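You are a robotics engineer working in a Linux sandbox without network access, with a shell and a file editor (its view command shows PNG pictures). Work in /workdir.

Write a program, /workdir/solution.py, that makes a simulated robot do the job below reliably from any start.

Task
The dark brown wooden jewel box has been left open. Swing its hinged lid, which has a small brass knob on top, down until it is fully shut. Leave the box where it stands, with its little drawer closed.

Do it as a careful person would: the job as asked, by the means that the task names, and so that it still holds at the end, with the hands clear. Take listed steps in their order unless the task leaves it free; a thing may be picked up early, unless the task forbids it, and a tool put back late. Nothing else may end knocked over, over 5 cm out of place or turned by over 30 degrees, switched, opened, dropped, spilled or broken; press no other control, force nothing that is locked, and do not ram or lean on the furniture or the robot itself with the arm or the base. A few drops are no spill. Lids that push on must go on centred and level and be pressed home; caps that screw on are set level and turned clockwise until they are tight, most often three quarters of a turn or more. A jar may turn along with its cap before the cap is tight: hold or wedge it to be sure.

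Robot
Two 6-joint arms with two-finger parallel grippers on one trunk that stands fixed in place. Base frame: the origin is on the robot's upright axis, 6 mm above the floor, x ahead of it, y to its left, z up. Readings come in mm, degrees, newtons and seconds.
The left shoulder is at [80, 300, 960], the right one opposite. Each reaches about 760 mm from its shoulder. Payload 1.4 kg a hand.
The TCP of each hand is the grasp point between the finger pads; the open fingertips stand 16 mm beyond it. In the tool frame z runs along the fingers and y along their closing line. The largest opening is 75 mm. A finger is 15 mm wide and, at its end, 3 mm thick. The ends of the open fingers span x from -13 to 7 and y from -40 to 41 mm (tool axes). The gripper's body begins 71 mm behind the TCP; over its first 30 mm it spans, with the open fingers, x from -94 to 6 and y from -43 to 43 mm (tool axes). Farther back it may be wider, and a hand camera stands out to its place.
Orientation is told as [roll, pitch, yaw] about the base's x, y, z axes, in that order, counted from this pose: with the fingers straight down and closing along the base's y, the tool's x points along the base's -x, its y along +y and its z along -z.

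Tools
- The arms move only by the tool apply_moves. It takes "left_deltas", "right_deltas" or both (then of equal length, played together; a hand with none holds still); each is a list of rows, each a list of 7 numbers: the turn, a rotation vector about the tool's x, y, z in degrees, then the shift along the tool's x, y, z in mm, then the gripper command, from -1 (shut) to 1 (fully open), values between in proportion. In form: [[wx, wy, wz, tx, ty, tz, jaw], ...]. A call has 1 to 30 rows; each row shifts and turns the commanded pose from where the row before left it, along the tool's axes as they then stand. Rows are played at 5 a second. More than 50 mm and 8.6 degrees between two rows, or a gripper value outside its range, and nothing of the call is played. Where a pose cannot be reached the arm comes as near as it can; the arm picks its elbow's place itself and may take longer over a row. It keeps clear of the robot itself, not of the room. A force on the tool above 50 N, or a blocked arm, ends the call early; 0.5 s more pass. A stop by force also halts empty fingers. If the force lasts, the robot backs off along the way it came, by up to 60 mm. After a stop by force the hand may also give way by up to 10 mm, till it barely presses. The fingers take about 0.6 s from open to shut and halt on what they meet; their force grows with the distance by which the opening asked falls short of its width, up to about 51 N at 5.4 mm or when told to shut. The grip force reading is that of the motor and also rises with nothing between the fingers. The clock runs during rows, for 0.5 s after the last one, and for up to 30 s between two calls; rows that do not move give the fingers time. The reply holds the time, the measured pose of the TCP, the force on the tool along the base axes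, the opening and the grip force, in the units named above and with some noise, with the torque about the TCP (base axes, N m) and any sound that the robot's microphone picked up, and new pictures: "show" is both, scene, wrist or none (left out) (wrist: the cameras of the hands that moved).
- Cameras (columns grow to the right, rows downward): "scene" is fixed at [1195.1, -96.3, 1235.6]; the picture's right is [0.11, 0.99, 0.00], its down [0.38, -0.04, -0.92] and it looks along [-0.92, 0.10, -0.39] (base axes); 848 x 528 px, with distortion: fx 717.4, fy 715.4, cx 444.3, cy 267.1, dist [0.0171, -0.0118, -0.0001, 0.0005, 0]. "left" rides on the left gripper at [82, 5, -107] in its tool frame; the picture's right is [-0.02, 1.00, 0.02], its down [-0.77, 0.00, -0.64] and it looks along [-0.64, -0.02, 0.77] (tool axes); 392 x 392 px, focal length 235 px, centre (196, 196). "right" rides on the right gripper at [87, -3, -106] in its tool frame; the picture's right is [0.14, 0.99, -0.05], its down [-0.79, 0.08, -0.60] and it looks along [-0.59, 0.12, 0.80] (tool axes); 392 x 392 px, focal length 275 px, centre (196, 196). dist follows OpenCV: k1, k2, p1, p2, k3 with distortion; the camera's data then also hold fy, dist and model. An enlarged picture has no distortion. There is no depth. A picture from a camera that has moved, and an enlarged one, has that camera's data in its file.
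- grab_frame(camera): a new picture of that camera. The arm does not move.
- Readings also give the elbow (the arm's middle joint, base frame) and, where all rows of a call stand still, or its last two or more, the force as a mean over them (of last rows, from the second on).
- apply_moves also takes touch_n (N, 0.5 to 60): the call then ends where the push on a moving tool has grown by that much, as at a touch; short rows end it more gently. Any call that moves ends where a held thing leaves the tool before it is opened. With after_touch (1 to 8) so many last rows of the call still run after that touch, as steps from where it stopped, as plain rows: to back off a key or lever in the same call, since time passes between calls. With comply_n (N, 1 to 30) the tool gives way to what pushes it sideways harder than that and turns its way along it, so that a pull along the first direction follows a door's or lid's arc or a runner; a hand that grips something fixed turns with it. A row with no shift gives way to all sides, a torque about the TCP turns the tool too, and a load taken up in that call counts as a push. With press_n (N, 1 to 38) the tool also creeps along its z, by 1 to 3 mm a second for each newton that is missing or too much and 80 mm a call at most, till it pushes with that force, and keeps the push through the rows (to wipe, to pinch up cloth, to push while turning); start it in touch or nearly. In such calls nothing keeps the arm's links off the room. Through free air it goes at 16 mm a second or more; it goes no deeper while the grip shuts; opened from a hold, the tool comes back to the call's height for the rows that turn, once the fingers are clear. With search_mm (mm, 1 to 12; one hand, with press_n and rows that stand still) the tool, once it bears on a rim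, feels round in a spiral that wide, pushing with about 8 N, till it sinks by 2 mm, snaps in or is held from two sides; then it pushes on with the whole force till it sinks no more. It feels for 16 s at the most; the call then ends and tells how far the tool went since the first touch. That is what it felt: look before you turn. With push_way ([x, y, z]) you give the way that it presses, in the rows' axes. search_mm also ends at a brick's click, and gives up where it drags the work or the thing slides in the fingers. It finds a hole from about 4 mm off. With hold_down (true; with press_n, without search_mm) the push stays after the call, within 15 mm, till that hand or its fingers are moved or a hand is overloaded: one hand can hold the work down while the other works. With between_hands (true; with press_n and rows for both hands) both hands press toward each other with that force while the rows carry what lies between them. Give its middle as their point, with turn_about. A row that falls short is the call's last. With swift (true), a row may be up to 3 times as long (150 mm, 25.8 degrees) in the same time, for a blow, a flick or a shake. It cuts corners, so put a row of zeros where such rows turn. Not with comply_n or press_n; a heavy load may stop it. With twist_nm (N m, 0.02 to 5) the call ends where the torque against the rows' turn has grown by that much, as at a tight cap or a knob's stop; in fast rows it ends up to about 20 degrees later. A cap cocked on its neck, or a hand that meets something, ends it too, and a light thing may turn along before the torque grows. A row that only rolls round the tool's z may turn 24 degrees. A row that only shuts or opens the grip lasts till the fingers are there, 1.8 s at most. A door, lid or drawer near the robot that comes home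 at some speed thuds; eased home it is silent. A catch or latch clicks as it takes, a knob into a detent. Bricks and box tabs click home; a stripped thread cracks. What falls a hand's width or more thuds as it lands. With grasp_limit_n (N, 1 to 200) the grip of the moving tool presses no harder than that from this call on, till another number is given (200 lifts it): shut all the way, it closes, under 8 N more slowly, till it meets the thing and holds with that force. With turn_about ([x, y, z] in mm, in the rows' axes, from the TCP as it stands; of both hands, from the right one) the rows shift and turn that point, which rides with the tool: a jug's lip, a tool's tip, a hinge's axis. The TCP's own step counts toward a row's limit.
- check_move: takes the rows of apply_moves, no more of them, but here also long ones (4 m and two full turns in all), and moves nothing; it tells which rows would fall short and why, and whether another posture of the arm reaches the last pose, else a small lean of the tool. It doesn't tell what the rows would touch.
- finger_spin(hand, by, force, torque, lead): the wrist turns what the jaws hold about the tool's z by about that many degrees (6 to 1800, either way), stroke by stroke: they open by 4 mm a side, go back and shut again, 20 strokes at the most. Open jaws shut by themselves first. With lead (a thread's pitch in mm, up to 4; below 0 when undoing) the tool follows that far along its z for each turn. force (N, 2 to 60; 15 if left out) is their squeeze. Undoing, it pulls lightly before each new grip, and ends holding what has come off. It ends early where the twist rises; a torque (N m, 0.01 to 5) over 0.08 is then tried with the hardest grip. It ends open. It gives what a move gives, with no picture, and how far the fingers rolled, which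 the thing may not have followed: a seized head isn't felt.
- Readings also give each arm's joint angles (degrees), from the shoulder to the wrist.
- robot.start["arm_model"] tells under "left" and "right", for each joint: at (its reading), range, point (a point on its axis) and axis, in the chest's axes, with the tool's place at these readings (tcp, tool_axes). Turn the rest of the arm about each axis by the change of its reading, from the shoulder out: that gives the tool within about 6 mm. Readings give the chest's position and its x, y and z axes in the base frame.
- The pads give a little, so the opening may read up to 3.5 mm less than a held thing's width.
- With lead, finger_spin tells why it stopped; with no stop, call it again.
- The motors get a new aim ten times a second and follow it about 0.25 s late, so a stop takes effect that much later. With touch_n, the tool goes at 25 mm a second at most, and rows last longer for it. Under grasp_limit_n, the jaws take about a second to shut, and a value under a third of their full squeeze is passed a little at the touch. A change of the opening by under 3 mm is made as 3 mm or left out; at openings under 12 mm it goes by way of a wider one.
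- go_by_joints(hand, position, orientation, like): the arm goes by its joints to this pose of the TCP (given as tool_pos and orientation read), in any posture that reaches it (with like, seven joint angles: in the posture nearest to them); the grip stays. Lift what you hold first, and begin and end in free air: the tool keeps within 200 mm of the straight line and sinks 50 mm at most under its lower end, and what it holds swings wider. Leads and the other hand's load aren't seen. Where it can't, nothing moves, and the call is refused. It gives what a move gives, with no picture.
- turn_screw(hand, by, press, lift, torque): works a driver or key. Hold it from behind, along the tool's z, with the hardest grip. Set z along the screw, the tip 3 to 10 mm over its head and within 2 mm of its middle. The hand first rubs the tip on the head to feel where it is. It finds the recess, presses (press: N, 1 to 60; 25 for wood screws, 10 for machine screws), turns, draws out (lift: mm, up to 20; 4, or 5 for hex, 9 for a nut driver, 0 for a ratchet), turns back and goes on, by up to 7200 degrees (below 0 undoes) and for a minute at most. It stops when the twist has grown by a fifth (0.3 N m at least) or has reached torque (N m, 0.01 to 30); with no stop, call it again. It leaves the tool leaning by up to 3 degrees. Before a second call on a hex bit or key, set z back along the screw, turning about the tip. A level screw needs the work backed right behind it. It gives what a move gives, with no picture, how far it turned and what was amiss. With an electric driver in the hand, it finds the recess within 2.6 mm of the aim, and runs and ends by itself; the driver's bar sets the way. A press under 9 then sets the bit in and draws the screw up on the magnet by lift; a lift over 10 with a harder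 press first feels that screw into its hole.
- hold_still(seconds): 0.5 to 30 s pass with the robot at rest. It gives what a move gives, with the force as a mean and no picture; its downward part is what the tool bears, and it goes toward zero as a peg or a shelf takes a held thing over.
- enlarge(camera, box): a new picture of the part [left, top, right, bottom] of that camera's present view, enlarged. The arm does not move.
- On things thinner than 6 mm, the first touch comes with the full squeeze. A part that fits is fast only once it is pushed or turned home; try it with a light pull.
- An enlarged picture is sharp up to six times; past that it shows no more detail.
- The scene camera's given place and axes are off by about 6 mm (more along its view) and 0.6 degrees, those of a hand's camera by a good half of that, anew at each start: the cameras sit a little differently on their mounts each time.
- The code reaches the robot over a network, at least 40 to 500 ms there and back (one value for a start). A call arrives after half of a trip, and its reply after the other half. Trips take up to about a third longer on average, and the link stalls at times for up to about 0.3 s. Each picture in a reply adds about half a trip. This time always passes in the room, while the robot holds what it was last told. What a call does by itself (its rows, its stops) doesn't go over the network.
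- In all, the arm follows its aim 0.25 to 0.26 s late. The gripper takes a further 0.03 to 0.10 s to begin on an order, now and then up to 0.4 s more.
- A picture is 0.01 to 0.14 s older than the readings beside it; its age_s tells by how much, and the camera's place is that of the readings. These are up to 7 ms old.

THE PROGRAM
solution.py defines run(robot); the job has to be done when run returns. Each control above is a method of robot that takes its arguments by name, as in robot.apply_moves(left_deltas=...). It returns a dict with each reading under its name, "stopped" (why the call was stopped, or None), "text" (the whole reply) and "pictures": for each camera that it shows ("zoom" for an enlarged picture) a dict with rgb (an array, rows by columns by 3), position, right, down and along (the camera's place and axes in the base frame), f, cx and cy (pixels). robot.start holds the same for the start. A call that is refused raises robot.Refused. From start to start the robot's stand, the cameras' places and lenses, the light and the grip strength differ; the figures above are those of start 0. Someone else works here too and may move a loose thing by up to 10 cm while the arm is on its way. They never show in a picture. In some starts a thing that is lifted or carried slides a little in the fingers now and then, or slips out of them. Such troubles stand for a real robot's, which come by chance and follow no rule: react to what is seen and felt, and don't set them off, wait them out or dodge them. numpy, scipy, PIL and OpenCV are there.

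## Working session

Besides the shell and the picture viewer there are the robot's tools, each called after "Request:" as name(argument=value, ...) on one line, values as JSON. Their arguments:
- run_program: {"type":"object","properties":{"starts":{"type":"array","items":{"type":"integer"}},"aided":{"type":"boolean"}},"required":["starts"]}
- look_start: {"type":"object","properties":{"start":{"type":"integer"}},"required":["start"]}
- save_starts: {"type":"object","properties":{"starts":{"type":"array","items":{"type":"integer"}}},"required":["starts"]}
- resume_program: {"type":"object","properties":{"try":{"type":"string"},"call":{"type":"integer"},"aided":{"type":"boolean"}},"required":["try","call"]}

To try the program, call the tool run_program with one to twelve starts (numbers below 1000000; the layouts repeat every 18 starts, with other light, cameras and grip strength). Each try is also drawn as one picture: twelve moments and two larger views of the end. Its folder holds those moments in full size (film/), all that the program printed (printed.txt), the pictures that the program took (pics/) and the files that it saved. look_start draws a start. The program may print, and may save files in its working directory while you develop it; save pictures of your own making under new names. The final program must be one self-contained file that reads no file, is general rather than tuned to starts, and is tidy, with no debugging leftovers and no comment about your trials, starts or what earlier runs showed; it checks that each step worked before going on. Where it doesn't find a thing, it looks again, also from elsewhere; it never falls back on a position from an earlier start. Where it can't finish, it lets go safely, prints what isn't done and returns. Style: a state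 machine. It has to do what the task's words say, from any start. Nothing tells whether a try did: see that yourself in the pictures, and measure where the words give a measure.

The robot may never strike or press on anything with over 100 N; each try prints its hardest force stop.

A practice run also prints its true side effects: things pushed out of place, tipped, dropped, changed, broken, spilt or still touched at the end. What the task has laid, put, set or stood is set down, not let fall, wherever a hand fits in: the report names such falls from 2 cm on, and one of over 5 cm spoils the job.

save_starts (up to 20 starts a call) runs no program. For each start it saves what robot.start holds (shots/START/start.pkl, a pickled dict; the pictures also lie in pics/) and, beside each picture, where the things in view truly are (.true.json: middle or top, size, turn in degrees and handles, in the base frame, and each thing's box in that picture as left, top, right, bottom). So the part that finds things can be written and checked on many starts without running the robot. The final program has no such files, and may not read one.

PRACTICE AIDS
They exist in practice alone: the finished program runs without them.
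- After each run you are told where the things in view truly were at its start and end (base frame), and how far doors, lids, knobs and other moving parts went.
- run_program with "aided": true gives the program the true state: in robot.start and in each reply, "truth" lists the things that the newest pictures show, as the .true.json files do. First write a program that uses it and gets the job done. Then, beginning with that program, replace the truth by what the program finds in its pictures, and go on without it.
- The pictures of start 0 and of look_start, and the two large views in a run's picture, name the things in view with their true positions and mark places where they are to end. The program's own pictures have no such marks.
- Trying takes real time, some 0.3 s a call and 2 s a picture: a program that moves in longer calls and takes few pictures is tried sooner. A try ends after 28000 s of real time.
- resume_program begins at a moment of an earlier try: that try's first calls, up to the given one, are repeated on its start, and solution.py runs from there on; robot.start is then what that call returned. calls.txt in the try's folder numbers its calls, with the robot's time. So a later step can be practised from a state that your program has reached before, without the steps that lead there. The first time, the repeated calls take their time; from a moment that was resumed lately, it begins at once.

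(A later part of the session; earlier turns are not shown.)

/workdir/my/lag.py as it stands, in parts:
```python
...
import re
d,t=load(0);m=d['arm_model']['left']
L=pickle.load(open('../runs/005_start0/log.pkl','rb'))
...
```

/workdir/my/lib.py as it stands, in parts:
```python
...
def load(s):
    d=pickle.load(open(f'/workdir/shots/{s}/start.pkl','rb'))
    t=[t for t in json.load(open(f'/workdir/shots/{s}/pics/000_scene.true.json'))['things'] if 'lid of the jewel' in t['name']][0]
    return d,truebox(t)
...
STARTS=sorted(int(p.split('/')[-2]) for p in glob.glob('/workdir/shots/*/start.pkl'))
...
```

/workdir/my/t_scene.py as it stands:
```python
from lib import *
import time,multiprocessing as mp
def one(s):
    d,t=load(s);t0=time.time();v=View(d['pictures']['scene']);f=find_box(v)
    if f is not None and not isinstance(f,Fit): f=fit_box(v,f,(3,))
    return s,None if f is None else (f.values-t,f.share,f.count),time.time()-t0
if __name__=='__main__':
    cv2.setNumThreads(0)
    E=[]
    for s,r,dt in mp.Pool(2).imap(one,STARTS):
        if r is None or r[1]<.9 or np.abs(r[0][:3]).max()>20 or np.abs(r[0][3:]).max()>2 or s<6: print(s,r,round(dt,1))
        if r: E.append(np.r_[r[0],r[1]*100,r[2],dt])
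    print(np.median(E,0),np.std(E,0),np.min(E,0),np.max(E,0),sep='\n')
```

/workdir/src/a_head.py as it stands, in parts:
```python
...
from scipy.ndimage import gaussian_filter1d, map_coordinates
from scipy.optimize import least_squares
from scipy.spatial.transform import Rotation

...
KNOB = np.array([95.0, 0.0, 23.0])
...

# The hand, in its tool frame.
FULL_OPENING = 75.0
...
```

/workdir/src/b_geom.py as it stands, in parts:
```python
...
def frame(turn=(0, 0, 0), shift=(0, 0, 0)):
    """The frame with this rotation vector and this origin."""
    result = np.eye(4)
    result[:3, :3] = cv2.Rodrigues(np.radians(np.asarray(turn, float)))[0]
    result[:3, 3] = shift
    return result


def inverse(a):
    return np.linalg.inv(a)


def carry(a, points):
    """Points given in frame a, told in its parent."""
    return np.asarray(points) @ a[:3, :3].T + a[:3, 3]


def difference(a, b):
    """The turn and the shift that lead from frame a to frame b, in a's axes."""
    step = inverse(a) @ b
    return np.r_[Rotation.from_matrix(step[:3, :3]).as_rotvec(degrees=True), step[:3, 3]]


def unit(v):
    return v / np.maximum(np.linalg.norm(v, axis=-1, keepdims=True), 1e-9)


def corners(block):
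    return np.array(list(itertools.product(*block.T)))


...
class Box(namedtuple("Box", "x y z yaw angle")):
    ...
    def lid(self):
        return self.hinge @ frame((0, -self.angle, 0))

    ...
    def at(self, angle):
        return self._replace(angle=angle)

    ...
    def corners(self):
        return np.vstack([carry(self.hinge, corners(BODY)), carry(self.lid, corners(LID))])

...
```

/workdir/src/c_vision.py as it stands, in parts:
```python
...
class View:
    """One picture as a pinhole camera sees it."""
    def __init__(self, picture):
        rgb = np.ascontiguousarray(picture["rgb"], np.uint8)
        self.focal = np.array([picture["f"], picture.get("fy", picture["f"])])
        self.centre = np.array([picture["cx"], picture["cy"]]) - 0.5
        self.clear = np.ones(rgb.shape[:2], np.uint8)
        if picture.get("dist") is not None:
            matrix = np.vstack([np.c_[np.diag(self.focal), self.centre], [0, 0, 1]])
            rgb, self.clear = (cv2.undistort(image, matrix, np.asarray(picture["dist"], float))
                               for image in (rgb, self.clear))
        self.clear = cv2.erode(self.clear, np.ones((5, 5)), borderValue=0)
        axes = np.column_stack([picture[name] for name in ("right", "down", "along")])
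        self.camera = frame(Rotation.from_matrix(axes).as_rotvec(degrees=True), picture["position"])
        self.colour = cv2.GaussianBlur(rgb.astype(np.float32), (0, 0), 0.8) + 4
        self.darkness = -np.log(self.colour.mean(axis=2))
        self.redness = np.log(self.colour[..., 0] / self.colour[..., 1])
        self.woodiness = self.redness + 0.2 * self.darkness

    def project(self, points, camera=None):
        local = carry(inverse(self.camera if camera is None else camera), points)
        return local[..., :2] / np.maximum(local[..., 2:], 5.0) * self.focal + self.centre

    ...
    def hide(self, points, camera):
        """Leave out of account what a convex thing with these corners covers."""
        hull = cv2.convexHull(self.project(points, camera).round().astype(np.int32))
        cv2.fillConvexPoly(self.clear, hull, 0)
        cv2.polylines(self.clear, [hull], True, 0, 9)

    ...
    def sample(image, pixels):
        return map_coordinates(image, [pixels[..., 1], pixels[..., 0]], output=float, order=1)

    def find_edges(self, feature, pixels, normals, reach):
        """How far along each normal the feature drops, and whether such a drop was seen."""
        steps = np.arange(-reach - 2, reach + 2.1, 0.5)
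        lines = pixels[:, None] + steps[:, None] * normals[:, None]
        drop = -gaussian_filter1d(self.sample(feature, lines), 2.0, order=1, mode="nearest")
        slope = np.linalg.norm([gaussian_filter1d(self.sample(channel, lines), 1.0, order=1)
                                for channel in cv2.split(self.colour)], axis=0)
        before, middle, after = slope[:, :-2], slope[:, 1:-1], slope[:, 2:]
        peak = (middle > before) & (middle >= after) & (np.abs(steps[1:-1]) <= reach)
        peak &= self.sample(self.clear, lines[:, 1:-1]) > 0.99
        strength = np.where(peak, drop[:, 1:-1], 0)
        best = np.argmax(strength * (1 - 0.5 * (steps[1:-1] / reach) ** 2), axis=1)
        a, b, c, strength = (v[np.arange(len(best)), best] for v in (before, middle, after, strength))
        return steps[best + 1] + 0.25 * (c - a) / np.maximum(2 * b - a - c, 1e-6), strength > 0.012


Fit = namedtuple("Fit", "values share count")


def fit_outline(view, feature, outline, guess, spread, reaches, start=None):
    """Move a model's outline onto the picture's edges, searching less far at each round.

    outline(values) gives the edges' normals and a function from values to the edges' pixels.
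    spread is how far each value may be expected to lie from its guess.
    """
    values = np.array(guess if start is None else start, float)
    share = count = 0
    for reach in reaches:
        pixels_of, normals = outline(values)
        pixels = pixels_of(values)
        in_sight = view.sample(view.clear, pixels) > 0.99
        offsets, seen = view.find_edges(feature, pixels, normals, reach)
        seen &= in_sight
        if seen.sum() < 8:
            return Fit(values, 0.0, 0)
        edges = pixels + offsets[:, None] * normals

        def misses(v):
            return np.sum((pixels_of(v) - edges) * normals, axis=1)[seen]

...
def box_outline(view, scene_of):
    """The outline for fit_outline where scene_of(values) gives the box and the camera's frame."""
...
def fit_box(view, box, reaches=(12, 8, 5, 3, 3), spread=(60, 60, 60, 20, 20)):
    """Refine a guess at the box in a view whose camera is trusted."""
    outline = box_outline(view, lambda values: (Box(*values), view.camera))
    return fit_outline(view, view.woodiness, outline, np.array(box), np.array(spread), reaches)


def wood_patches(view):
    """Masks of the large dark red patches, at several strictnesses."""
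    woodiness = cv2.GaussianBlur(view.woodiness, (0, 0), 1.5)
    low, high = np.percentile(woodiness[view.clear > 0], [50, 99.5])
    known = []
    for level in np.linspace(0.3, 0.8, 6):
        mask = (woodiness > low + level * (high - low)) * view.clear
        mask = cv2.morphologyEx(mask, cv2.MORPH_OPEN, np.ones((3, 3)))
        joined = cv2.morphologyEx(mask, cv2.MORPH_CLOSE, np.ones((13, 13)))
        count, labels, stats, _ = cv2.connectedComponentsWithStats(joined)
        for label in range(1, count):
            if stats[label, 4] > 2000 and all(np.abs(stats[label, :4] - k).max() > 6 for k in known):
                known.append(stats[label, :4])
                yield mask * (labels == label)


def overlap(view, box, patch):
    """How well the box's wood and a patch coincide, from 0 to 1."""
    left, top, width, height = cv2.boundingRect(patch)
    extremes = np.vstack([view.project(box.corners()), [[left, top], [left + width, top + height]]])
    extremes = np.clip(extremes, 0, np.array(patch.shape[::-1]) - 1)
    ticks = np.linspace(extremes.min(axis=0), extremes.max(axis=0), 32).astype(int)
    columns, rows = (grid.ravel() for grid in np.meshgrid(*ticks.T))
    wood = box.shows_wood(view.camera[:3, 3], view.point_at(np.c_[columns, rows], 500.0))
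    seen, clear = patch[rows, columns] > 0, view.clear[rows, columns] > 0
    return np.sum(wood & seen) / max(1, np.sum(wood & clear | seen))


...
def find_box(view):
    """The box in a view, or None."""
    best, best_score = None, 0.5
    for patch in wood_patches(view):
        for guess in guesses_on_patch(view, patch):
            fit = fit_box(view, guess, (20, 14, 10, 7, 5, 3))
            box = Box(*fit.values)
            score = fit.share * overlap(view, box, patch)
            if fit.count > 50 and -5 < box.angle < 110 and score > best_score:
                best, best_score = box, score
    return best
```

View /workdir/my/v1.png

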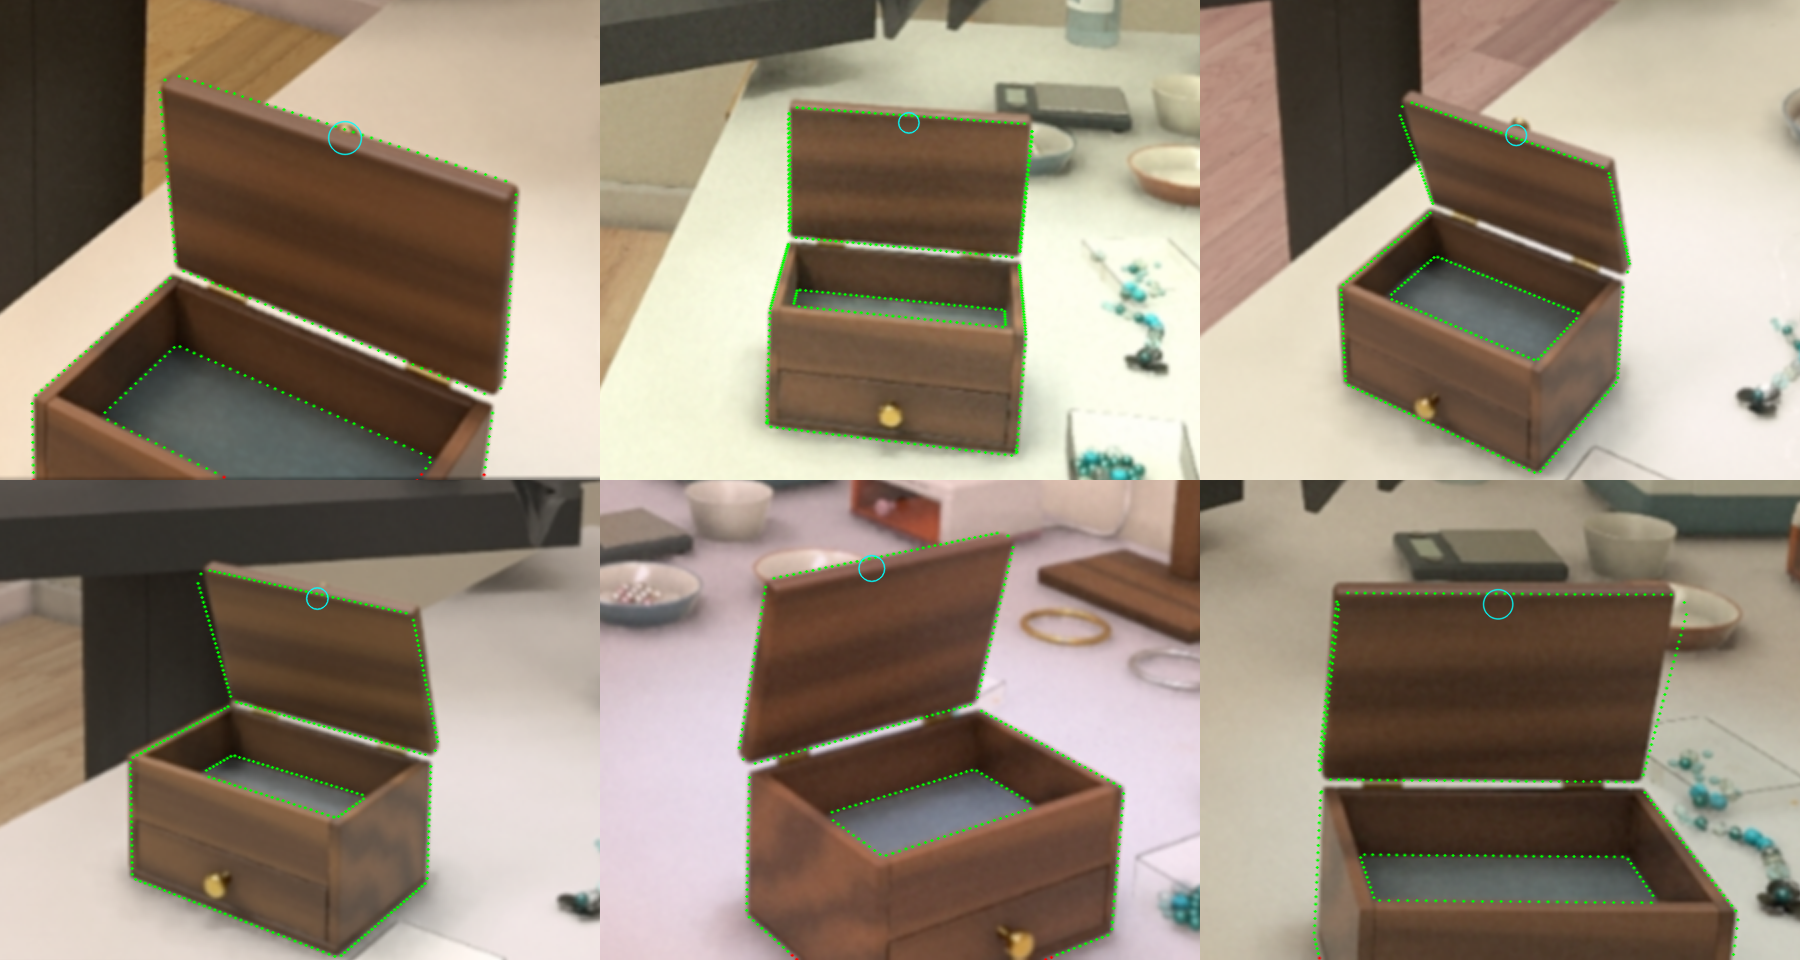

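```bash
cd /workdir/src; python3 - <<'EOF'
s=open('c_vision.py').read()
i=s.index('    def find_edges');j=s.index('Fit = named')
s=s[:i]+'''    def find_edges(self, traits, pixels, normals, reach):
        """How far along each normal the clearest edge lies at which one of the traits drops,
        and whether there is one."""
        steps = np.arange(-reach - 2, reach + 2.1, 0.5)
        lines = pixels[:, None] + steps[:, None] * normals[:, None]

        def slope_of(image, blur):
            return gaussian_filter1d(self.sample(image, lines), blur, order=1, mode="nearest")

        drop = -np.min([slope_of(trait, 2.0) for trait in traits], axis=0)
        slope = np.linalg.norm([slope_of(channel, 1.0) for channel in self.channels], axis=0)
        before, middle, after = slope[:, :-2], slope[:, 1:-1], slope[:, 2:]
        peak = (middle > before) & (middle >= after) & (np.abs(steps[1:-1]) <= reach)
        peak &= (drop[:, 1:-1] > 0.012) & (self.sample(self.clear, lines[:, 1:-1]) > 0.99)
        best = np.argmax(peak * middle * (1 - 0.5 * (steps[1:-1] / reach) ** 2), axis=1)
        a, b, c = (v[np.arange(len(best)), best] for v in (before, middle, after))
        return steps[best + 1] + 0.25 * (c - a) / np.maximum(2 * b - a - c, 1e-6), peak.any(axis=1)


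'''+s[j:]
s=s.replace('''        self.woodiness = self.redness + 0.2 * self.darkness
''','''        self.channels = cv2.split(self.colour)
        self.wood_traits = (self.redness, self.redness + 0.5 * self.darkness)
''').replace('view.woodiness, outline','view.wood_traits, outline').replace('view, feature, outline','view, traits, outline').replace('find_edges(feature','find_edges(traits')
i=s.index('def wood_patches');j=s.index('def overlap')
s=s[:i]+'''def wood_patches(view):
    """Masks of the large dark red patches, at several strictnesses."""
    redness, darkness = (cv2.GaussianBlur(image, (0, 0), 1.5) for image in (view.redness, view.darkness))
    pale, red = np.percentile(redness[view.clear > 0], [20, 99])
    wood_darkness = np.median(darkness[(redness >= red) & (view.clear > 0)])
    known = []
    for lighter, strictness in itertools.product((0.45, 0.25, 0.8, -0.1), (0.5, 0.35, 0.7)):
        mask = view.clear * ((redness > pale + strictness * (red - pale))
                             & (darkness > wood_darkness - lighter))
        mask = cv2.morphologyEx(mask, cv2.MORPH_OPEN, np.ones((5, 5)))
        joined = cv2.morphologyEx(mask, cv2.MORPH_CLOSE, np.ones((11, 11)))
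        count, labels, stats, _ = cv2.connectedComponentsWithStats(joined)
        for label in range(1, count):
            if stats[label, 4] > 2000 and all(np.abs(stats[label, :4] - k).max() > 6 for k in known):
                known.append(stats[label, :4])
                yield mask * (labels == label)


'''+s[j:]
s=s.replace('''                best, best_score = box, score
''','''                best, best_score = box, score
        if best_score > 0.75:
            break
''')
open('c_vision.py','w').write(s)
EOF
cd ../my; OMP_NUM_THREADS=1 python3 t_scene.py
```

```text
0 (array([ 3.6,  0.1,  1.4, -0.9,  0. ]), np.float64(0.9372384937238494), 224) 0.8
1 (array([ 5.3, -4.6, -7.9,  0.6,  0.3]), np.float64(0.9528985507246377), 263) 2.3
2 (array([ 9.5, -2.3,  8. , -0.1, -6.3]), np.float64(0.8375), 201) 2.2
3 (array([-9.9,  4.7, -6.9, -0.1, -5.9]), np.float64(0.9696132596685083), 351) 1.5
4 (array([16.2, -6.2,  3.8,  0. , -0.5]), np.float64(0.9547038327526133), 274) 0.8
5 (array([-15.2,  10.8,  -3.3,   0.3,  -6. ]), np.float64(0.9851485148514851), 398) 2.1
6 (array([-13.1,   2.7,   0.8,   0.1,  -7.2]), np.float64(0.918918918918919), 272) 0.8
9 (array([14.5, 11. , -5.6,  0.1, -6.6]), np.float64(0.8415841584158416), 170) 0.8
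10 (array([-4.5,  8.8,  8.8, -0.8, -0.8]), np.float64(0.8917378917378918), 313) 2.9
15 (array([-561.2,   98.3, -595.8,  180.5,   15.2]), np.float64(0.971830985915493), 69) 6.2
16 (array([-3.9, -7.7,  3.6,  0.3, -7. ]), np.float64(0.8768656716417911), 235) 0.8
18 (array([ 2.3,  3.2,  9.9, -1.2, -6. ]), np.float64(0.8658008658008658), 200) 3.2
20 (array([-215.6,   45.2, -402.4,  180.4,   15.9]), np.float64(0.9545454545454546), 63) 1.4
21 (array([-1. ,  4.5, -1.7,  0. , -0.7]), np.float64(0.885593220338983), 209) 2.1
26 (array([11. , -6.1, -0.1,  0.6, -5.4]), np.float64(0.9029850746268657), 242) 0.7
28 (array([-13.7,  -0. , -16.5,   0.2,  -2.8]), np.float64(0.8393939393939394), 277) 2.3
38 (array([  51.6,  -38.6, -142.6,  179.3,   11.9]), np.float64(1.0), 65) 3.9
43 (array([17.4, -1.9,  9.7, -0.9, -0.3]), np.float64(0.8893805309734514), 201) 0.8
44 (array([-189.4,  116.4, -347.7,  179.2,   17.7]), np.float64(0.9666666666666667), 58) 4.2
45 (array([ 5.6,  4.4,  0.6, -0.1,  0. ]), np.float64(0.896551724137931), 208) 4.7
46 (array([-2.9,  0.4,  1.6, -1. , -0.1]), np.float64(0.8602620087336245), 197) 1.1
50 (array([ 1.9, -4.9, -8.3,  0.1,  0.3]), np.float64(0.8577235772357723), 211) 2.7
51 (array([ -32.2,   19.3, -268.6,  178.5,  -34.7]), np.float64(0.9791666666666666), 94) 1.4
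53 (array([ 5.8,  2.3, -6.6,  0.2, -5.6]), np.float64(0.907185628742515), 303) 2.6
61 (array([ -4.4,   6.8, -10.4,  -0.3,  -5.4]), np.float64(0.8713692946058091), 210) 2.3
62 (array([ 7.7, -7.3,  2.4,  0.6, -5.7]), np.float64(0.8628318584070797), 195) 0.8
68 (array([ 0.8,  3.6, -1.6, -0.2, -6. ]), np.float64(0.991869918699187), 366) 0.8
69 (array([-285.7,  105.1, -447.6,  179.1,   12.8]), np.float64(0.9253731343283582), 62) 1.4
70 (array([ -3. ,   2. , -10.4,   0.6,  -6.2]), np.float64(0.8672566371681416), 196) 0.8
71 (array([-306.1,   29.7, -365.1,  179.3,   10.9]), np.float64(0.9322033898305084), 55) 3.6
[ -1.    2.2  -1.8   0.1  -0.1  95.1 263.    1.6]
[ 87.8  23.1 116.7  53.5   6.4   4.5  77.8   1.3]
[-561.2  -38.6 -595.8   -1.7  -34.7   83.8   55.     0.7]
[ 51.6 116.4  11.6 180.5  17.7 100.  399.    6.2]
```

```bash
cd /workdir/src; python3 - <<'EOF'
s=open('c_vision.py').read()
s=s.replace('fit.count > 50','fit.count > 130')
s=s.replace('''def wood_patches(view):''','''def settle_box(view, box):
    """The closest fit near a guess. The shine on the lid's rim makes a second edge just inside
    the true one, so of two fits alike the one with the higher lid is taken."""
    box = Box(*fit_box(view, box, (12, 8, 5, 3)).values)
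    fits = [fit_box(view, box.at(box.angle + more), (3, 3, 2.5)) for more in (0, 3, 5, 7, 9)]
    return max(fits, key=lambda fit: fit.share + 0.006 * Box(*fit.values).angle)


def wood_patches(view):''')
s=s.replace('''            break
    return best''','''            break
    return best and Box(*settle_box(view, best).values)''')
open('c_vision.py','w').write(s)
EOF
cd ../my; OMP_NUM_THREADS=1 python3 t_scene.py
```

```text
0 (array([ 3.6,  0.1,  1.4, -0.9,  0. ]), np.float64(0.9372384937238494), 224) 1.0
1 (array([ 5.3, -4.6, -7.9,  0.6,  0.4]), np.float64(0.9528985507246377), 263) 2.5
2 (array([ 5.6, -2.4,  5.6, -0. , -0.4]), np.float64(0.8630705394190872), 208) 2.4
3 (array([-9.6,  3.8, -6.5,  0.3, -0.4]), np.float64(0.9640883977900553), 349) 1.6
4 (array([16.1, -6.2,  3.7,  0. , -0.5]), np.float64(0.9547038327526133), 274) 0.9
5 (array([-13.4,   9.2,  -2.1,   0.4,  -0.3]), np.float64(0.9826732673267327), 397) 2.3
10 (array([-4.5,  8.8,  8.8, -0.8, -0.8]), np.float64(0.8917378917378918), 313) 3.1
15 (array([-0.6,  4.1,  4.4,  0.4, -0.7]), np.float64(0.8618421052631579), 262) 6.6
18 (array([-0.1,  2.7,  8.3, -1. , -0.5]), np.float64(0.8703703703703703), 235) 3.4
21 (array([-1. ,  4.5, -1.7,  0. , -0.7]), np.float64(0.885593220338983), 209) 2.3
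28 (array([ -3.7,  -4.4, -10.1,   0.4,   0.7]), np.float64(0.8484848484848485), 280) 2.5
43 (array([17.4, -1.9,  9.7, -0.9, -0.3]), np.float64(0.8893805309734514), 201) 0.9
44 (array([12. ,  1.1, -5.1, -0.6,  0.2]), np.float64(0.8966565349544073), 295) 5.0
45 (array([ 5.6,  4.4,  0.6, -0.1,  0. ]), np.float64(0.8922413793103449), 207) 4.7
46 (array([-2.9,  0.5,  1.6, -1. , -0.1]), np.float64(0.8602620087336245), 197) 1.3
50 (array([ 1.9, -4.9, -8.3,  0.1,  0.3]), np.float64(0.8617886178861789), 212) 2.9
51 (array([-111.6,   85.3, -226.1,   -1.5,  -44.6]), np.float64(0.9928571428571429), 139) 1.6
61 (array([ -6.9,   6.5, -12.2,  -0.6,   0.2]), np.float64(0.8934426229508197), 218) 2.5
70 (array([ -4.9,   1.6, -11.2,   0.9,   0.2]), np.float64(0.8883928571428571), 199) 1.0
71 (array([-7.5,  7.7, 10.4, -0.5, -0.5]), np.float64(0.8674242424242424), 229) 3.9
[ -0.4   1.7  -1.6  -0.    0.   95.7 274.    2.1]
[14.9 11.1 27.1  0.7  5.3  4.3 51.5  1.5]
[-111.6   -8.4 -226.1   -1.7  -44.6   84.8  139.     0.9]
[ 17.4  85.3  11.6   1.    0.7 100.  399.    6.6]
```

```bash
cd /workdir/src; sed -i 's/score = fit.share \* overlap(view, box, patch)/score = fit.share * overlap(view, box, patch) * min(1, fit.count \/ 200)/; s/if fit.count > 130 and -5/if -5/' c_vision.py
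cd ../my; cat > fing2.py <<'EOF'
from lib import *
R0=np.diag([-1.,1,-1])
def tool(r,h):
    T=np.eye(4);T[:3,:3]=Rotation.from_euler('xyz',r[h+'_orientation'],degrees=True).as_matrix()@R0;T[:3,3]=r[h+'_tool_pos'];return T
data=[]
for s in STARTS:
    d,t=load(s)
    for h in('left','right'):
        v=View(d['pictures'][h]);data.append((v,inverse(tool(d,h))@v.camera,d[h+'_opening'],h,s))
zs=np.arange(6,-43,-3.)
outer=np.c_[np.full(len(zs),7.),np.interp(-zs,[-6,12,50],[3.5,6.5,22.5]),zs]
zi=np.arange(12,-37,-3.)
inner=np.c_[np.interp(-zi,[-16,42],[-4,-60]),0*zi,zi]
tip=np.array([[-4,1.5,16.]])
P=np.vstack([outer,inner,tip]);no=len(zs);ni=len(zi)
D=np.vstack([np.tile([0,1.,0],(no,1)),np.tile([-1.,0,0],(ni,1)),[[0,0,1]]])
offs=np.zeros((len(data),3))
for it in range(6):
    T=np.vstack([np.gradient(P[:no],axis=0),np.gradient(P[no:-1],axis=0),[[0,1,0]]])
    res=[]
    for k,(v,M,op,h,s) in enumerate(data):
        m=np.array([1,-1,1]);Q=P+[0,op/2,0];Q=np.vstack([Q,Q*m]);TT=np.vstack([T,T*m]);DD=np.vstack([D,D*m])
        pix=lambda o,Q=Q:v.project(Q-o,M)
        def outl(o):
            t=unit(pix(o,Q+.1*TT)-pix(o));n=t[:,::-1]*[1,-1];g=np.sum((pix(o,Q+DD)-pix(o))*n,1)
            return pix,n*np.sign(g)[:,None]
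        if it>=2:
            f=fit_outline(v,(v.darkness,),outl,np.zeros(3),np.full(3,3.),(10,5,3));offs[k]=f.values
        n=outl(offs[k])[1];g=np.sum((pix(offs[k],Q+DD)-pix(offs[k]))*n,1)
        o,seen=v.find_edges((v.darkness,),pix(offs[k]),n,10 if it<2 else 4)
        res+=list(np.where(seen,o/g,np.nan).reshape(2,-1))
    r=np.nanmedian(res,0);P=P+D*r[:,None]-np.median(offs,0)*[1,0,1]
    print(it,np.abs(r).max().round(2),np.median(offs,0).round(2),offs.std(0).round(2),np.abs(offs).max(0))
print(P.T.round(1));print(np.nanstd(res,0).round(1))
EOF
python3 fing2.py
```

```text
0 10.9 [0. 0. 0.] [0. 0. 0.] [0. 0. 0.]
1 2.79 [0. 0. 0.] [0. 0. 0.] [0. 0. 0.]
2 1.08 [-0.4 -0.1  1. ] [3.  2.  3.2] [8.4 4.7 9.4]
3 0.75 [-0.1 -0.1  0.1] [3.  2.  3.3] [ 8.   4.7 10.6]
4 0.76 [-0.  -0.1  0.1] [3.  2.  3.3] [ 8.   4.7 10.6]
5 1.0 [-0.  -0.1 -0.1] [3.  2.  3.3] [8.  4.7 9.5]
[[  7.4   7.4   7.4   7.4   7.4   7.4   7.4   7.4   7.4   7.4   7.4   7.4   7.4   7.4   7.4   7.4   7.4  -8.3 -11.  -13.6 -16.2 -18.6 -20.4 -22.4 -24.2 -26.1 -27.9 -29.8 -31.7 -33.5 -35.5 -37.4
  -39.2 -41.6  -3.6]
 [  3.1   3.6   4.2   4.7   5.2   5.8   6.3   7.3   8.5   9.8  11.1  12.3  13.6  14.8  16.1  17.4  18.6   0.    0.    0.    0.    0.    0.    0.    0.    0.    0.    0.    0.    0.    0.    0.
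    0.    0.    1.5]
 [  4.9   1.9  -1.1  -4.1  -7.1 -10.1 -13.1 -16.1 -19.1 -22.1 -25.1 -28.1 -31.1 -34.1 -37.1 -40.1 -43.1  10.9   7.9   4.9   1.9  -1.1  -4.1  -7.1 -10.1 -13.1 -16.1 -19.1 -22.1 -25.1 -28.1 -31.1
  -34.1 -37.1  20.2]]
[0.2 0.2 0.1 0.2 0.2 0.1 0.1 0.1 0.2 0.2 0.2 0.2 0.2 0.2 0.2 0.2 0.3 1.9 1.9 2.2 1.8 1.7 1.1 0.9 0.9 0.7 1.4 1.3 1.1 1.  1.7 1.7 1.7 2.1 2.3]
```

```bash
cd /workdir/my; cat >> fing2.py <<'EOF'
oc=np.array([M[:3,:3].T@o for (v,M,op,h,s),o in zip(data,offs)])
print('cam axes std',oc.std(0),np.abs(oc).max(0),'left',oc[::2].std(0),oc[::2].mean(0),'right',oc[1::2].std(0),oc[1::2].mean(0))
print(np.histogram(oc[:,2],10));print(np.corrcoef([oc[:,2],[d[0].focal[0] for d in data]])[0,1],np.corrcoef(oc[::2,2],oc[1::2,2])[0,1])
ims=[]
o=np.argsort(oc[:,2])
for k in [o[0],o[1],o[70],o[-2],o[-1],o[71]]:
    v,M,op,h,s=data[k];Q=P+[0,op/2,0];Q=np.vstack([Q,Q*[1,-1,1]])
    im=cv2.resize((v.colour-4).astype(np.uint8),None,fx=2.5,fy=2.5,interpolation=cv2.INTER_CUBIC)[...,::-1].copy()
    for q in v.project(Q-offs[k],M): cv2.circle(im,tuple((((q+.5)*2.5-.5)*16).astype(int).tolist()),16,(0,255,0),-1,cv2.LINE_AA,4)
    c=(v.project(Q-offs[k],M).mean(0)*2.5);ims.append(cv2.getRectSubPix(im,(760,300),tuple(c)));print(s,h,oc[k],op)
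cv2.imwrite('v1.png',np.vstack([np.hstack(ims[i:i+2]) for i in (0,2,4)]))
EOF
python3 fing2.py | tail -9
```

```text
cam axes std [2.  2.  3.9] [4.7 5.6 9.4] left [2.  2.1 3.6] [-0.3  0.2 -0.5] right [2.  2.  4.2] [ 0.3 -0.1  0.1]
(array([ 7,  9, 15, 17, 22, 29, 22, 13,  4,  4]), array([-9. , -7.2, -5.3, -3.5, -1.6,  0.2,  2. ,  3.9,  5.7,  7.5,  9.4]))
-0.05700882007148043 -0.025989585170460523
67 right [ 2.1 -3.6 -9. ] 75.0
24 right [ 0.2 -2.2 -8.1] 74.9
64 left [-4.4 -0.4  0.2] 75.0
28 right [-0.4  0.6  9.3] 75.2
41 right [-3.5 -3.   9.4] 75.0
70 right [-0.4 -0.4  0.3] 74.9
```

View /workdir/my/v1.png

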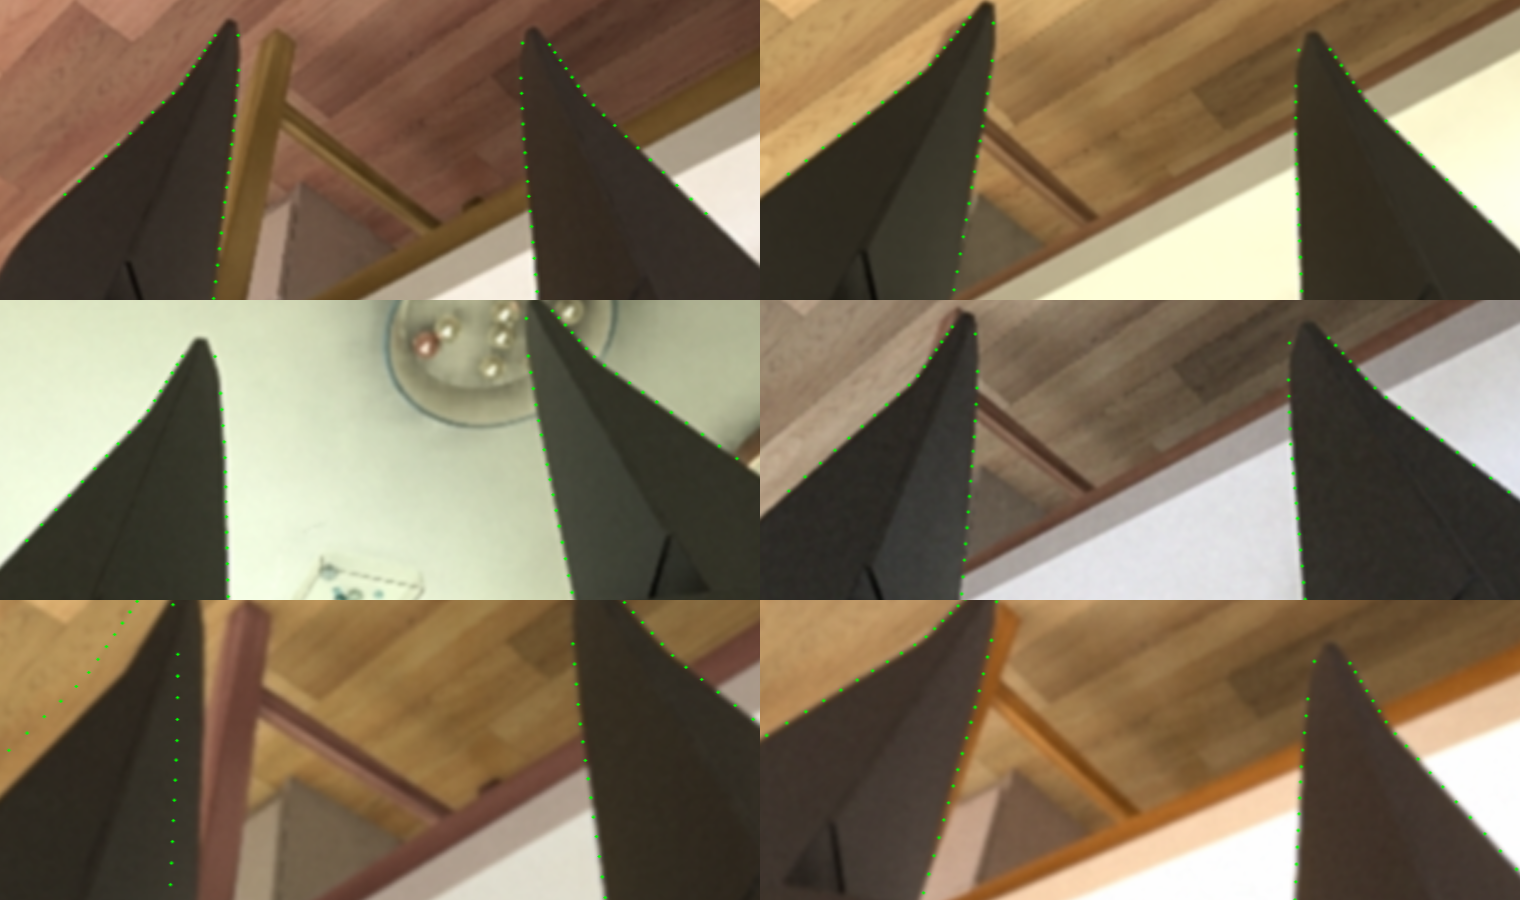

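```bash
cd /workdir/src; python3 - <<'EOF'
s=open('a_head.py').read()
i=s.index('# The hand, in its tool frame.')
s=s[:i]+'''# The hand in its tool frame; a finger's y counts outward from its pad.
FULL_OPENING = 75.0
FINGER_EDGES = [([7, 3.1, 5], [7, 6.3, -13]), ([7, 7.3, -16], [7, 18.6, -43]),
                ([-41.2, 0, -37], [-18.6, 0, -1]), ([-18.6, 0, -1], [-8.3, 0, 11])]
FINGER_HULL = np.array([[7, 0, 10], [7, 3, 10], [-4, 0, 16], [-4, 3, 16], [7, 0, -72], [7, 26, -56],
                        [7, 26, -72], [-19, 0, -1], [-92, 26, -50], [-92, 6, -72]], float)
PALM = np.array([[-94.0, -48.0, -85.0], [7.0, 48.0, -63.0]])
FINGERTIP = np.array([2.0, 0.0, 11.0])

# The arms.
CHEST = np.array([0.0, 0.0, 960.0])
SEARCH_RADIUS = 1100.0
USUAL_LAG = np.array([0.2, 0.9, 0.8, 0.6, 0.1, 0.1])
'''
s=s.replace('from scipy.optimize import least_squares\n','')
open('a_head.py','w').write(s)
s=open('c_vision.py').read()
s+='''

def fit_mount(view, mount, opening):
    """Correct a hand camera's place on the tool by where it sees the fingers. None if unsure."""
    points, tangents = [], []
    for side, (a, b) in itertools.product((1, -1), FINGER_EDGES):
        line = (np.linspace(a, b, 8) + [0, opening / 2, 0]) * [1, side, 1]
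        points.append(line)
        tangents.append(np.tile(side * unit(line[-1] - line[0]), (8, 1)))
    points, tangents = np.vstack(points), np.vstack(tangents)

    def pixels_of(shift, along=0.0):
        return view.project(points + along * tangents, mount @ frame(shift=shift))

    def outline(shift):
        return pixels_of, unit(pixels_of(shift, 1.0) - pixels_of(shift))[:, ::-1] * [1, -1]

    fits = [fit_outline(view, (view.darkness,), outline, np.zeros(3), np.array([3.0, 3.0, 5.0]),
                        (12, 6, 3, 3), start) for start in itertools.product((-2, 2), (0,), (-5, 5))]
    best = max(fits, key=lambda fit: fit.count)
    return mount @ frame(shift=best.values) if best.count > 0.85 * len(points) else None
'''
open('c_vision.py','w').write(s)
EOF
cat > d_arm.py <<'EOF'


# ---------------------------------------------------------------- the arm

class Blocked(Exception):
    """A move was refused or cut short."""


class Chain:
    """The kinematics of one arm's six turning joints."""

    ELBOW, WRIST_SWING = 2, 4

    def __init__(self, start, side):
        model = start["arm_model"][side]
        used = np.linalg.norm(model["axis"], axis=1) > 0.5
        self.home, self.points, self.axes, self.limits = (
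            np.array(model[key], float)[used] for key in ("at", "point", "axis", "range"))
        self.chest = frame_of_axes(start["chest axes"], start["chest position"])
        self.home_tool = inverse(self.chest) @ tool_reading(start, side)
        upper, fore = unit(np.diff(self.points[1:4], axis=0))
        self.straight = self.home[self.ELBOW] - np.degrees(np.arccos(upper @ fore))
        self.limits += [2, -2]
        self.limits[self.ELBOW, 0] = self.straight + 8

    def links(self, joints):
        link = self.chest
        for turn, point, axis in zip(joints - self.home, self.points, self.axes):
            link = link @ frame(turn * axis, point) @ frame(shift=-point)
            yield link

    def tool(self, joints):
        return list(self.links(joints))[-1] @ self.home_tool

    def solve(self, target, joints):
        """The joint angles that come nearest to a tool frame, and whether they reach it."""
        for _ in range(40):
            links = list(self.links(joints))
            tool = links[-1] @ self.home_tool
            miss = difference(tool, target) * [2, 2, 2, 1, 1, 1]
            if np.linalg.norm(miss) < 0.02:
                break
            rates = []
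            for link, point, axis in zip(inverse(tool) @ links, self.points, self.axes):
                axis = link[:3, :3] @ axis
                rates.append(np.r_[2 * axis, np.radians(np.cross(carry(link, point), axis))])
            rates = np.array(rates)
            pull = rates @ miss
            rates[np.clip(joints + 1e-3 * np.sign(pull), *self.limits.T) == joints] = 0
            step = np.linalg.solve(rates @ rates.T + 0.01 * np.eye(6), rates @ miss)
            joints = np.clip(joints + step / max(1, np.abs(step).max() / 15), *self.limits.T)
        return joints, np.linalg.norm(miss) < 0.5

    def at_ease(self, target):
        """Whether a tool frame is reached with the elbow bent and the wrist not swung far aside."""
        joints, reached = self.solve(target, self.home)
        swing = joints[self.WRIST_SWING] - self.limits[self.WRIST_SWING].mean()
        return reached and joints[self.ELBOW] > self.straight + 20 and abs(swing) < 40


def tool_reading(reply, side):
    turn = (Rotation.from_euler("xyz", reply[f"{side}_orientation"], degrees=True)
            * Rotation.from_euler("y", 180, degrees=True))
    return frame(turn.as_rotvec(degrees=True), reply[f"{side}_tool_pos"])


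def corrected(tool, error):
    """A tool frame turned about its origin and shifted, both in base axes."""
    result = frame(error[:3]) @ tool
    result[:3, 3] = tool[:3, 3] + error[3:]
    return result


class Arm:
    """One arm. It makes up for its joints' friction and for what its readings are off by."""

    def __init__(self, robot, side):
        self.robot, self.side = robot, side
        self.chain = Chain(robot.start, side)
        self.joints = self.ordered = self.chain.home
        self.lag = {1: USUAL_LAG.copy(), -1: -USUAL_LAG}
        self.error = np.zeros(6)
        self.jaw = 1.0
        self.take_readings(robot.start)
        self.mount = inverse(self.reading) @ View(robot.start["pictures"][side]).camera
        self.calibrated = False

    def take_readings(self, reply):
        self.reading = tool_reading(reply, self.side)
        self.joints = self.chain.solve(self.reading, self.ordered)[0]
        self.opening = reply[f"{self.side}_opening"]

    @property
    def tool(self):
        """Where the tool truly is, as far as is known."""
        return corrected(self.reading, self.error)

    def at_ease(self, target):
        return self.chain.at_ease(corrected(target, -self.error))

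    def play(self, rows, **options):
        try:
            reply = self.robot.apply_moves(**{f"{self.side}_deltas": rows}, **options)
        except self.robot.Refused as refusal:
            raise Blocked(str(refusal)) from refusal
        self.take_readings(reply)
        if reply["stopped"]:
            self.ordered = self.joints
            raise Blocked(reply["stopped"])

    def set_opening(self, opening, **options):
        self.jaw = 2 * opening / FULL_OPENING - 1
        self.play([[0.0] * 6 + [self.jaw]] * 3, **options)

    def follow(self, targets):
        """Pass through true tool frames, one a row, ordering each joint ahead by its lag."""
        wanted, lead = self.joints, self.ordered - self.joints
        anchor, way, orders = self.joints, np.zeros(6), []
        for target in targets:
            wanted = self.chain.solve(corrected(target, -self.error), wanted)[0]
            moved = np.abs(wanted - anchor) > 0.15
            way, anchor = np.where(moved, np.sign(wanted - anchor), way), np.where(moved, wanted, anchor)
            lead = np.select([way > 0, way < 0], [self.lag[1], self.lag[-1]], lead)
            orders.append(wanted + lead)
        before = self.joints
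        for first in range(0, len(orders), 28):
            batch = orders[first:first + 28]
            tools = [self.chain.tool(joints) for joints in (self.ordered, *batch, batch[-1])]
            self.play([[*difference(a, b).tolist(), self.jaw] for a, b in zip(tools, tools[1:])])
            self.ordered = batch[-1]
        for sign, lag in self.lag.items():
            telling = (way == sign) & (sign * (self.joints - before) > 0.3)
            seen = np.clip(self.ordered - self.joints, -3, 3)
            lag += 0.6 * telling * (seen - lag)

    def go(self, target, stride=25.0):
        """Go straight to a true tool frame, slowing down at the end."""
        start, step = self.tool, difference(self.tool, target)
        count = int(max(np.linalg.norm(step[:3]) / 3.5, np.linalg.norm(step[3:]) / stride)) + 2
        shares = np.sin(np.linspace(0, np.pi / 2, count + 1)[1:]) ** 2
        self.follow([start @ frame(share * step[:3], share * step[3:]) for share in shares])

    def settle(self, target, tolerance=1.5):
        """Go slowly to a true tool frame and correct what is left over."""
        for _ in range(4):
            if np.linalg.norm(difference(self.tool, target)[3:]) < tolerance:
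                break
            self.go(target, stride=5.0)

    def hide_in(self, view, camera):
        """Mask the hand in a view whose camera has the given frame in the tool's."""
        view.hide(corners(PALM), camera)
        for side in (1, -1):
            view.hide((FINGER_HULL + [0, self.opening / 2, 0]) * [1, side, 1], camera)

    def look(self):
        """A new view from the hand's camera, which is calibrated on the way if it isn't yet."""
        view = View(self.robot.grab_frame(camera=self.side)["pictures"][self.side])
        if not self.calibrated and self.opening > 0.9 * FULL_OPENING:
            mount = fit_mount(view, self.mount, self.opening)
            if mount is not None:
                self.mount, self.calibrated = mount, True
        view.camera = self.tool @ self.mount
        self.hide_in(view, self.mount)
        return view

    def sight(self, box, spread, sweep=0):
        """Fit the readings' error (six values) and the lid's angle to a new view of the box.
        sweep widens the search to cameras that are turned that much."""
        view = self.look()
        outline = box_outline(view, lambda v: (box.at(v[6]), corrected(self.reading, v[:6]) @ self.mount))
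        guess = np.r_[self.error, box.angle]
        turns = {(a * sweep, b * sweep) for a in (-1, 0, 1) for b in (-1, 0, 1)}
        fits = [fit_outline(view, view.wood_traits, outline, guess, np.repeat(spread, [3, 3, 1]),
                            (24, 16, 10, 6, 3, 3), guess + np.r_[view.camera[:3, :2] @ turn, 0, 0, 0, 0])
                for turn in turns]
        return max(fits, key=lambda fit: fit.share * fit.count)
EOF
python3 - <<'EOF'
s=open('b_geom.py').read()
s=s.replace('''def inverse(a):''','''def frame_of_axes(axes, origin):
    return frame(Rotation.from_matrix(np.transpose(axes)).as_rotvec(degrees=True), origin)


def inverse(a):''')
open('b_geom.py','w').write(s)
s=open('c_vision.py').read()
s=s.replace('''        axes = np.column_stack([picture[name] for name in ("right", "down", "along")])
        self.camera = frame(Rotation.from_matrix(axes).as_rotvec(degrees=True), picture["position"])
''','''        axes = [picture[name] for name in ("right", "down", "along")]
        self.camera = frame_of_axes(axes, picture["position"])
''')
open('c_vision.py','w').write(s)
EOF
cat > e_plan.py <<'EOF'


# ---------------------------------------------------------------- planning

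class Hold(namedtuple("Hold", "spot pad bearing shut_dive open_dive open_angle")):
    """How the hand rides on the lid: the point pad of the tool stays at the lid's point spot.

    The fingers point along bearing in the lid's plane and slope towards it by a dive that goes
    from open_dive to shut_dive, so a held knob only turns about the jaws' closing line.
    """

    def tool(self, box, steeper=0.0, back=0.0, off=0.0):
        """The tool's frame; back is a step along the camera's line of sight, off one off the lid."""
        dive = np.interp(box.angle, [0, max(1, self.open_angle)], [self.shut_dive, self.open_dive])
        return (box.lid @ frame((0, 0, self.bearing), self.spot + [0, 0, off])
                @ frame((0, 90 + dive + steeper, 0)) @ frame(shift=back * TO_CAMERA - self.pad))


def plan_hold(arm, box, spot, pad_for):
    """The steepest hold that the arm can keep from the lid's present angle till shut, or None."""
    shut = box.at(0)
    outward = spot - carry(inverse(shut.lid) @ arm.chain.chest, arm.chain.points[0])
    bearing = np.degrees(np.arctan2(outward[1], outward[0]))
    for open_dive in range(90, 15, -5):
        hold = Hold(spot, pad_for(open_dive), bearing, open_dive, open_dive, box.angle)
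        if arm.at_ease(hold.tool(box)):
            break
    else:
        return None
    for shut_dive in (35, 30, 25, 21, 18, 15, 12):
        hold = hold._replace(shut_dive=shut_dive)
        if arm.at_ease(hold.tool(shut)):
            return hold
    return None


def plan_pinch(arm, box):
    """A hold on the knob, nearer the fingers' ends the more squarely they point at the lid."""
    return plan_hold(arm, box, KNOB, lambda dive: np.array([-1, 0, np.interp(dive, [45, 90], [4, 7])]))
EOF
sed -i 's/^FINGERTIP = .*/&\nTO_CAMERA = np.array([0.6, 0.0, -0.8])/' a_head.py
cat > ../my/t_plan.py <<'EOF'
from lib import *
import time,types
for s in range(18):
    d,t=load(s);rb=types.SimpleNamespace(start=d);o=f'{s:2d}';t0=time.time()
    for h in('left','right'):
        a=Arm(rb,h);p=plan_pinch(a,t)
        o+=f' | {h} '+(f'{p.bearing:.0f} {p.open_dive} {p.shut_dive} {a.chain.solve(p.tool(t),a.joints)[0].round()} far {a.chain.solve(p.tool(t,20,80,50),a.joints)[1]}' if p else 'None')
    print(o,round(time.time()-t0,1))
bad=0
for s in STARTS:
    d,t=load(s);rb=types.SimpleNamespace(start=d)
    for h in('left','right'):
        a=Arm(rb,h);m=fit_mount(View(d['pictures'][h]),a.mount,a.opening)
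        if m is None or s==41: print(s,h,m is not None and difference(a.mount,m))
EOF
cd ../my; python3 t_plan.py
```

```text
 0 | left 18 90 18 [ 13.  48.  85. -32.  62.  12.] far True | right 65 40 15 [ 42.  86.  38. -49. 127. -75.] far True 0.3
 1 | left 19 90 18 [  7.  48.  91. -47.  58.  18.] far True | right None 0.3
 2 | left 17 90 21 [ 12.  44.  85. -24.  64.  10.] far True | right 65 40 12 [ 43.  84.  37. -42. 127. -70.] far True 0.3
 3 | left 23 90 25 [ 13.  48.  75. -13.  57.  11.] far True | right 71 35 25 [ 42.  72.  56. -45. 128. -69.] far True 0.2
 4 | left 19 90 25 [  8.  47.  99. -53.  58.  18.] far True | right None 0.3
 5 | left None | right 63 40 12 [ 39.  84.  42. -50. 126. -71.] far True 0.3
 6 | left None | right 66 40 30 [ 38.  76.  64. -68. 129. -81.] far True 0.3
 7 | left None | right 66 40 30 [ 39.  71.  67. -62. 130. -76.] far True 0.2
 8 | left 18 90 35 [  9.  34. 101. -24.  62.   9.] far True | right 69 35 25 [ 48.  74.  55. -46. 126. -68.] far True 0.2
 9 | left 17 90 21 [ 14.  45.  92. -39.  62.  13.] far True | right 65 40 25 [ 42.  79.  54. -61. 127. -80.] far True 0.2
10 | left None | right 68 35 35 [ 37.  68.  72. -58. 126. -68.] far True 0.2
11 | left 16 90 35 [ 13.  35. 113. -50.  63.  12.] far True | right 68 35 35 [ 48.  72.  73. -72. 126. -81.] far True 0.2
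12 | left 16 90 18 [ 15.  49.  76. -17.  67.   8.] far True | right 63 40 18 [ 41.  78.  49. -47. 126. -66.] far True 0.3
13 | left None | right 66 35 12 [ 39.  84.  41. -51. 123. -76.] far True 0.3
14 | left None | right 62 40 30 [ 36.  69.  70. -64. 126. -70.] far True 0.2
15 | left 17 90 30 [ 11.  40. 103. -47.  62.  14.] far True | right 66 40 21 [ 46.  82.  48. -59. 127. -81.] far True 0.2
16 | left None | right 63 40 25 [ 39.  79.  60. -71. 125. -82.] far True 0.2
17 | left 16 90 35 [ 19.  37. 105. -41.  64.  11.] far True | right 68 35 35 [ 45.  64.  86. -75. 128. -78.] far True 0.1
41 left [-0.  -0.  -0.   1.3  3.9  0.9]
41 right [-0.   0.  -0.  -5.5 -1.6  0.4]
```

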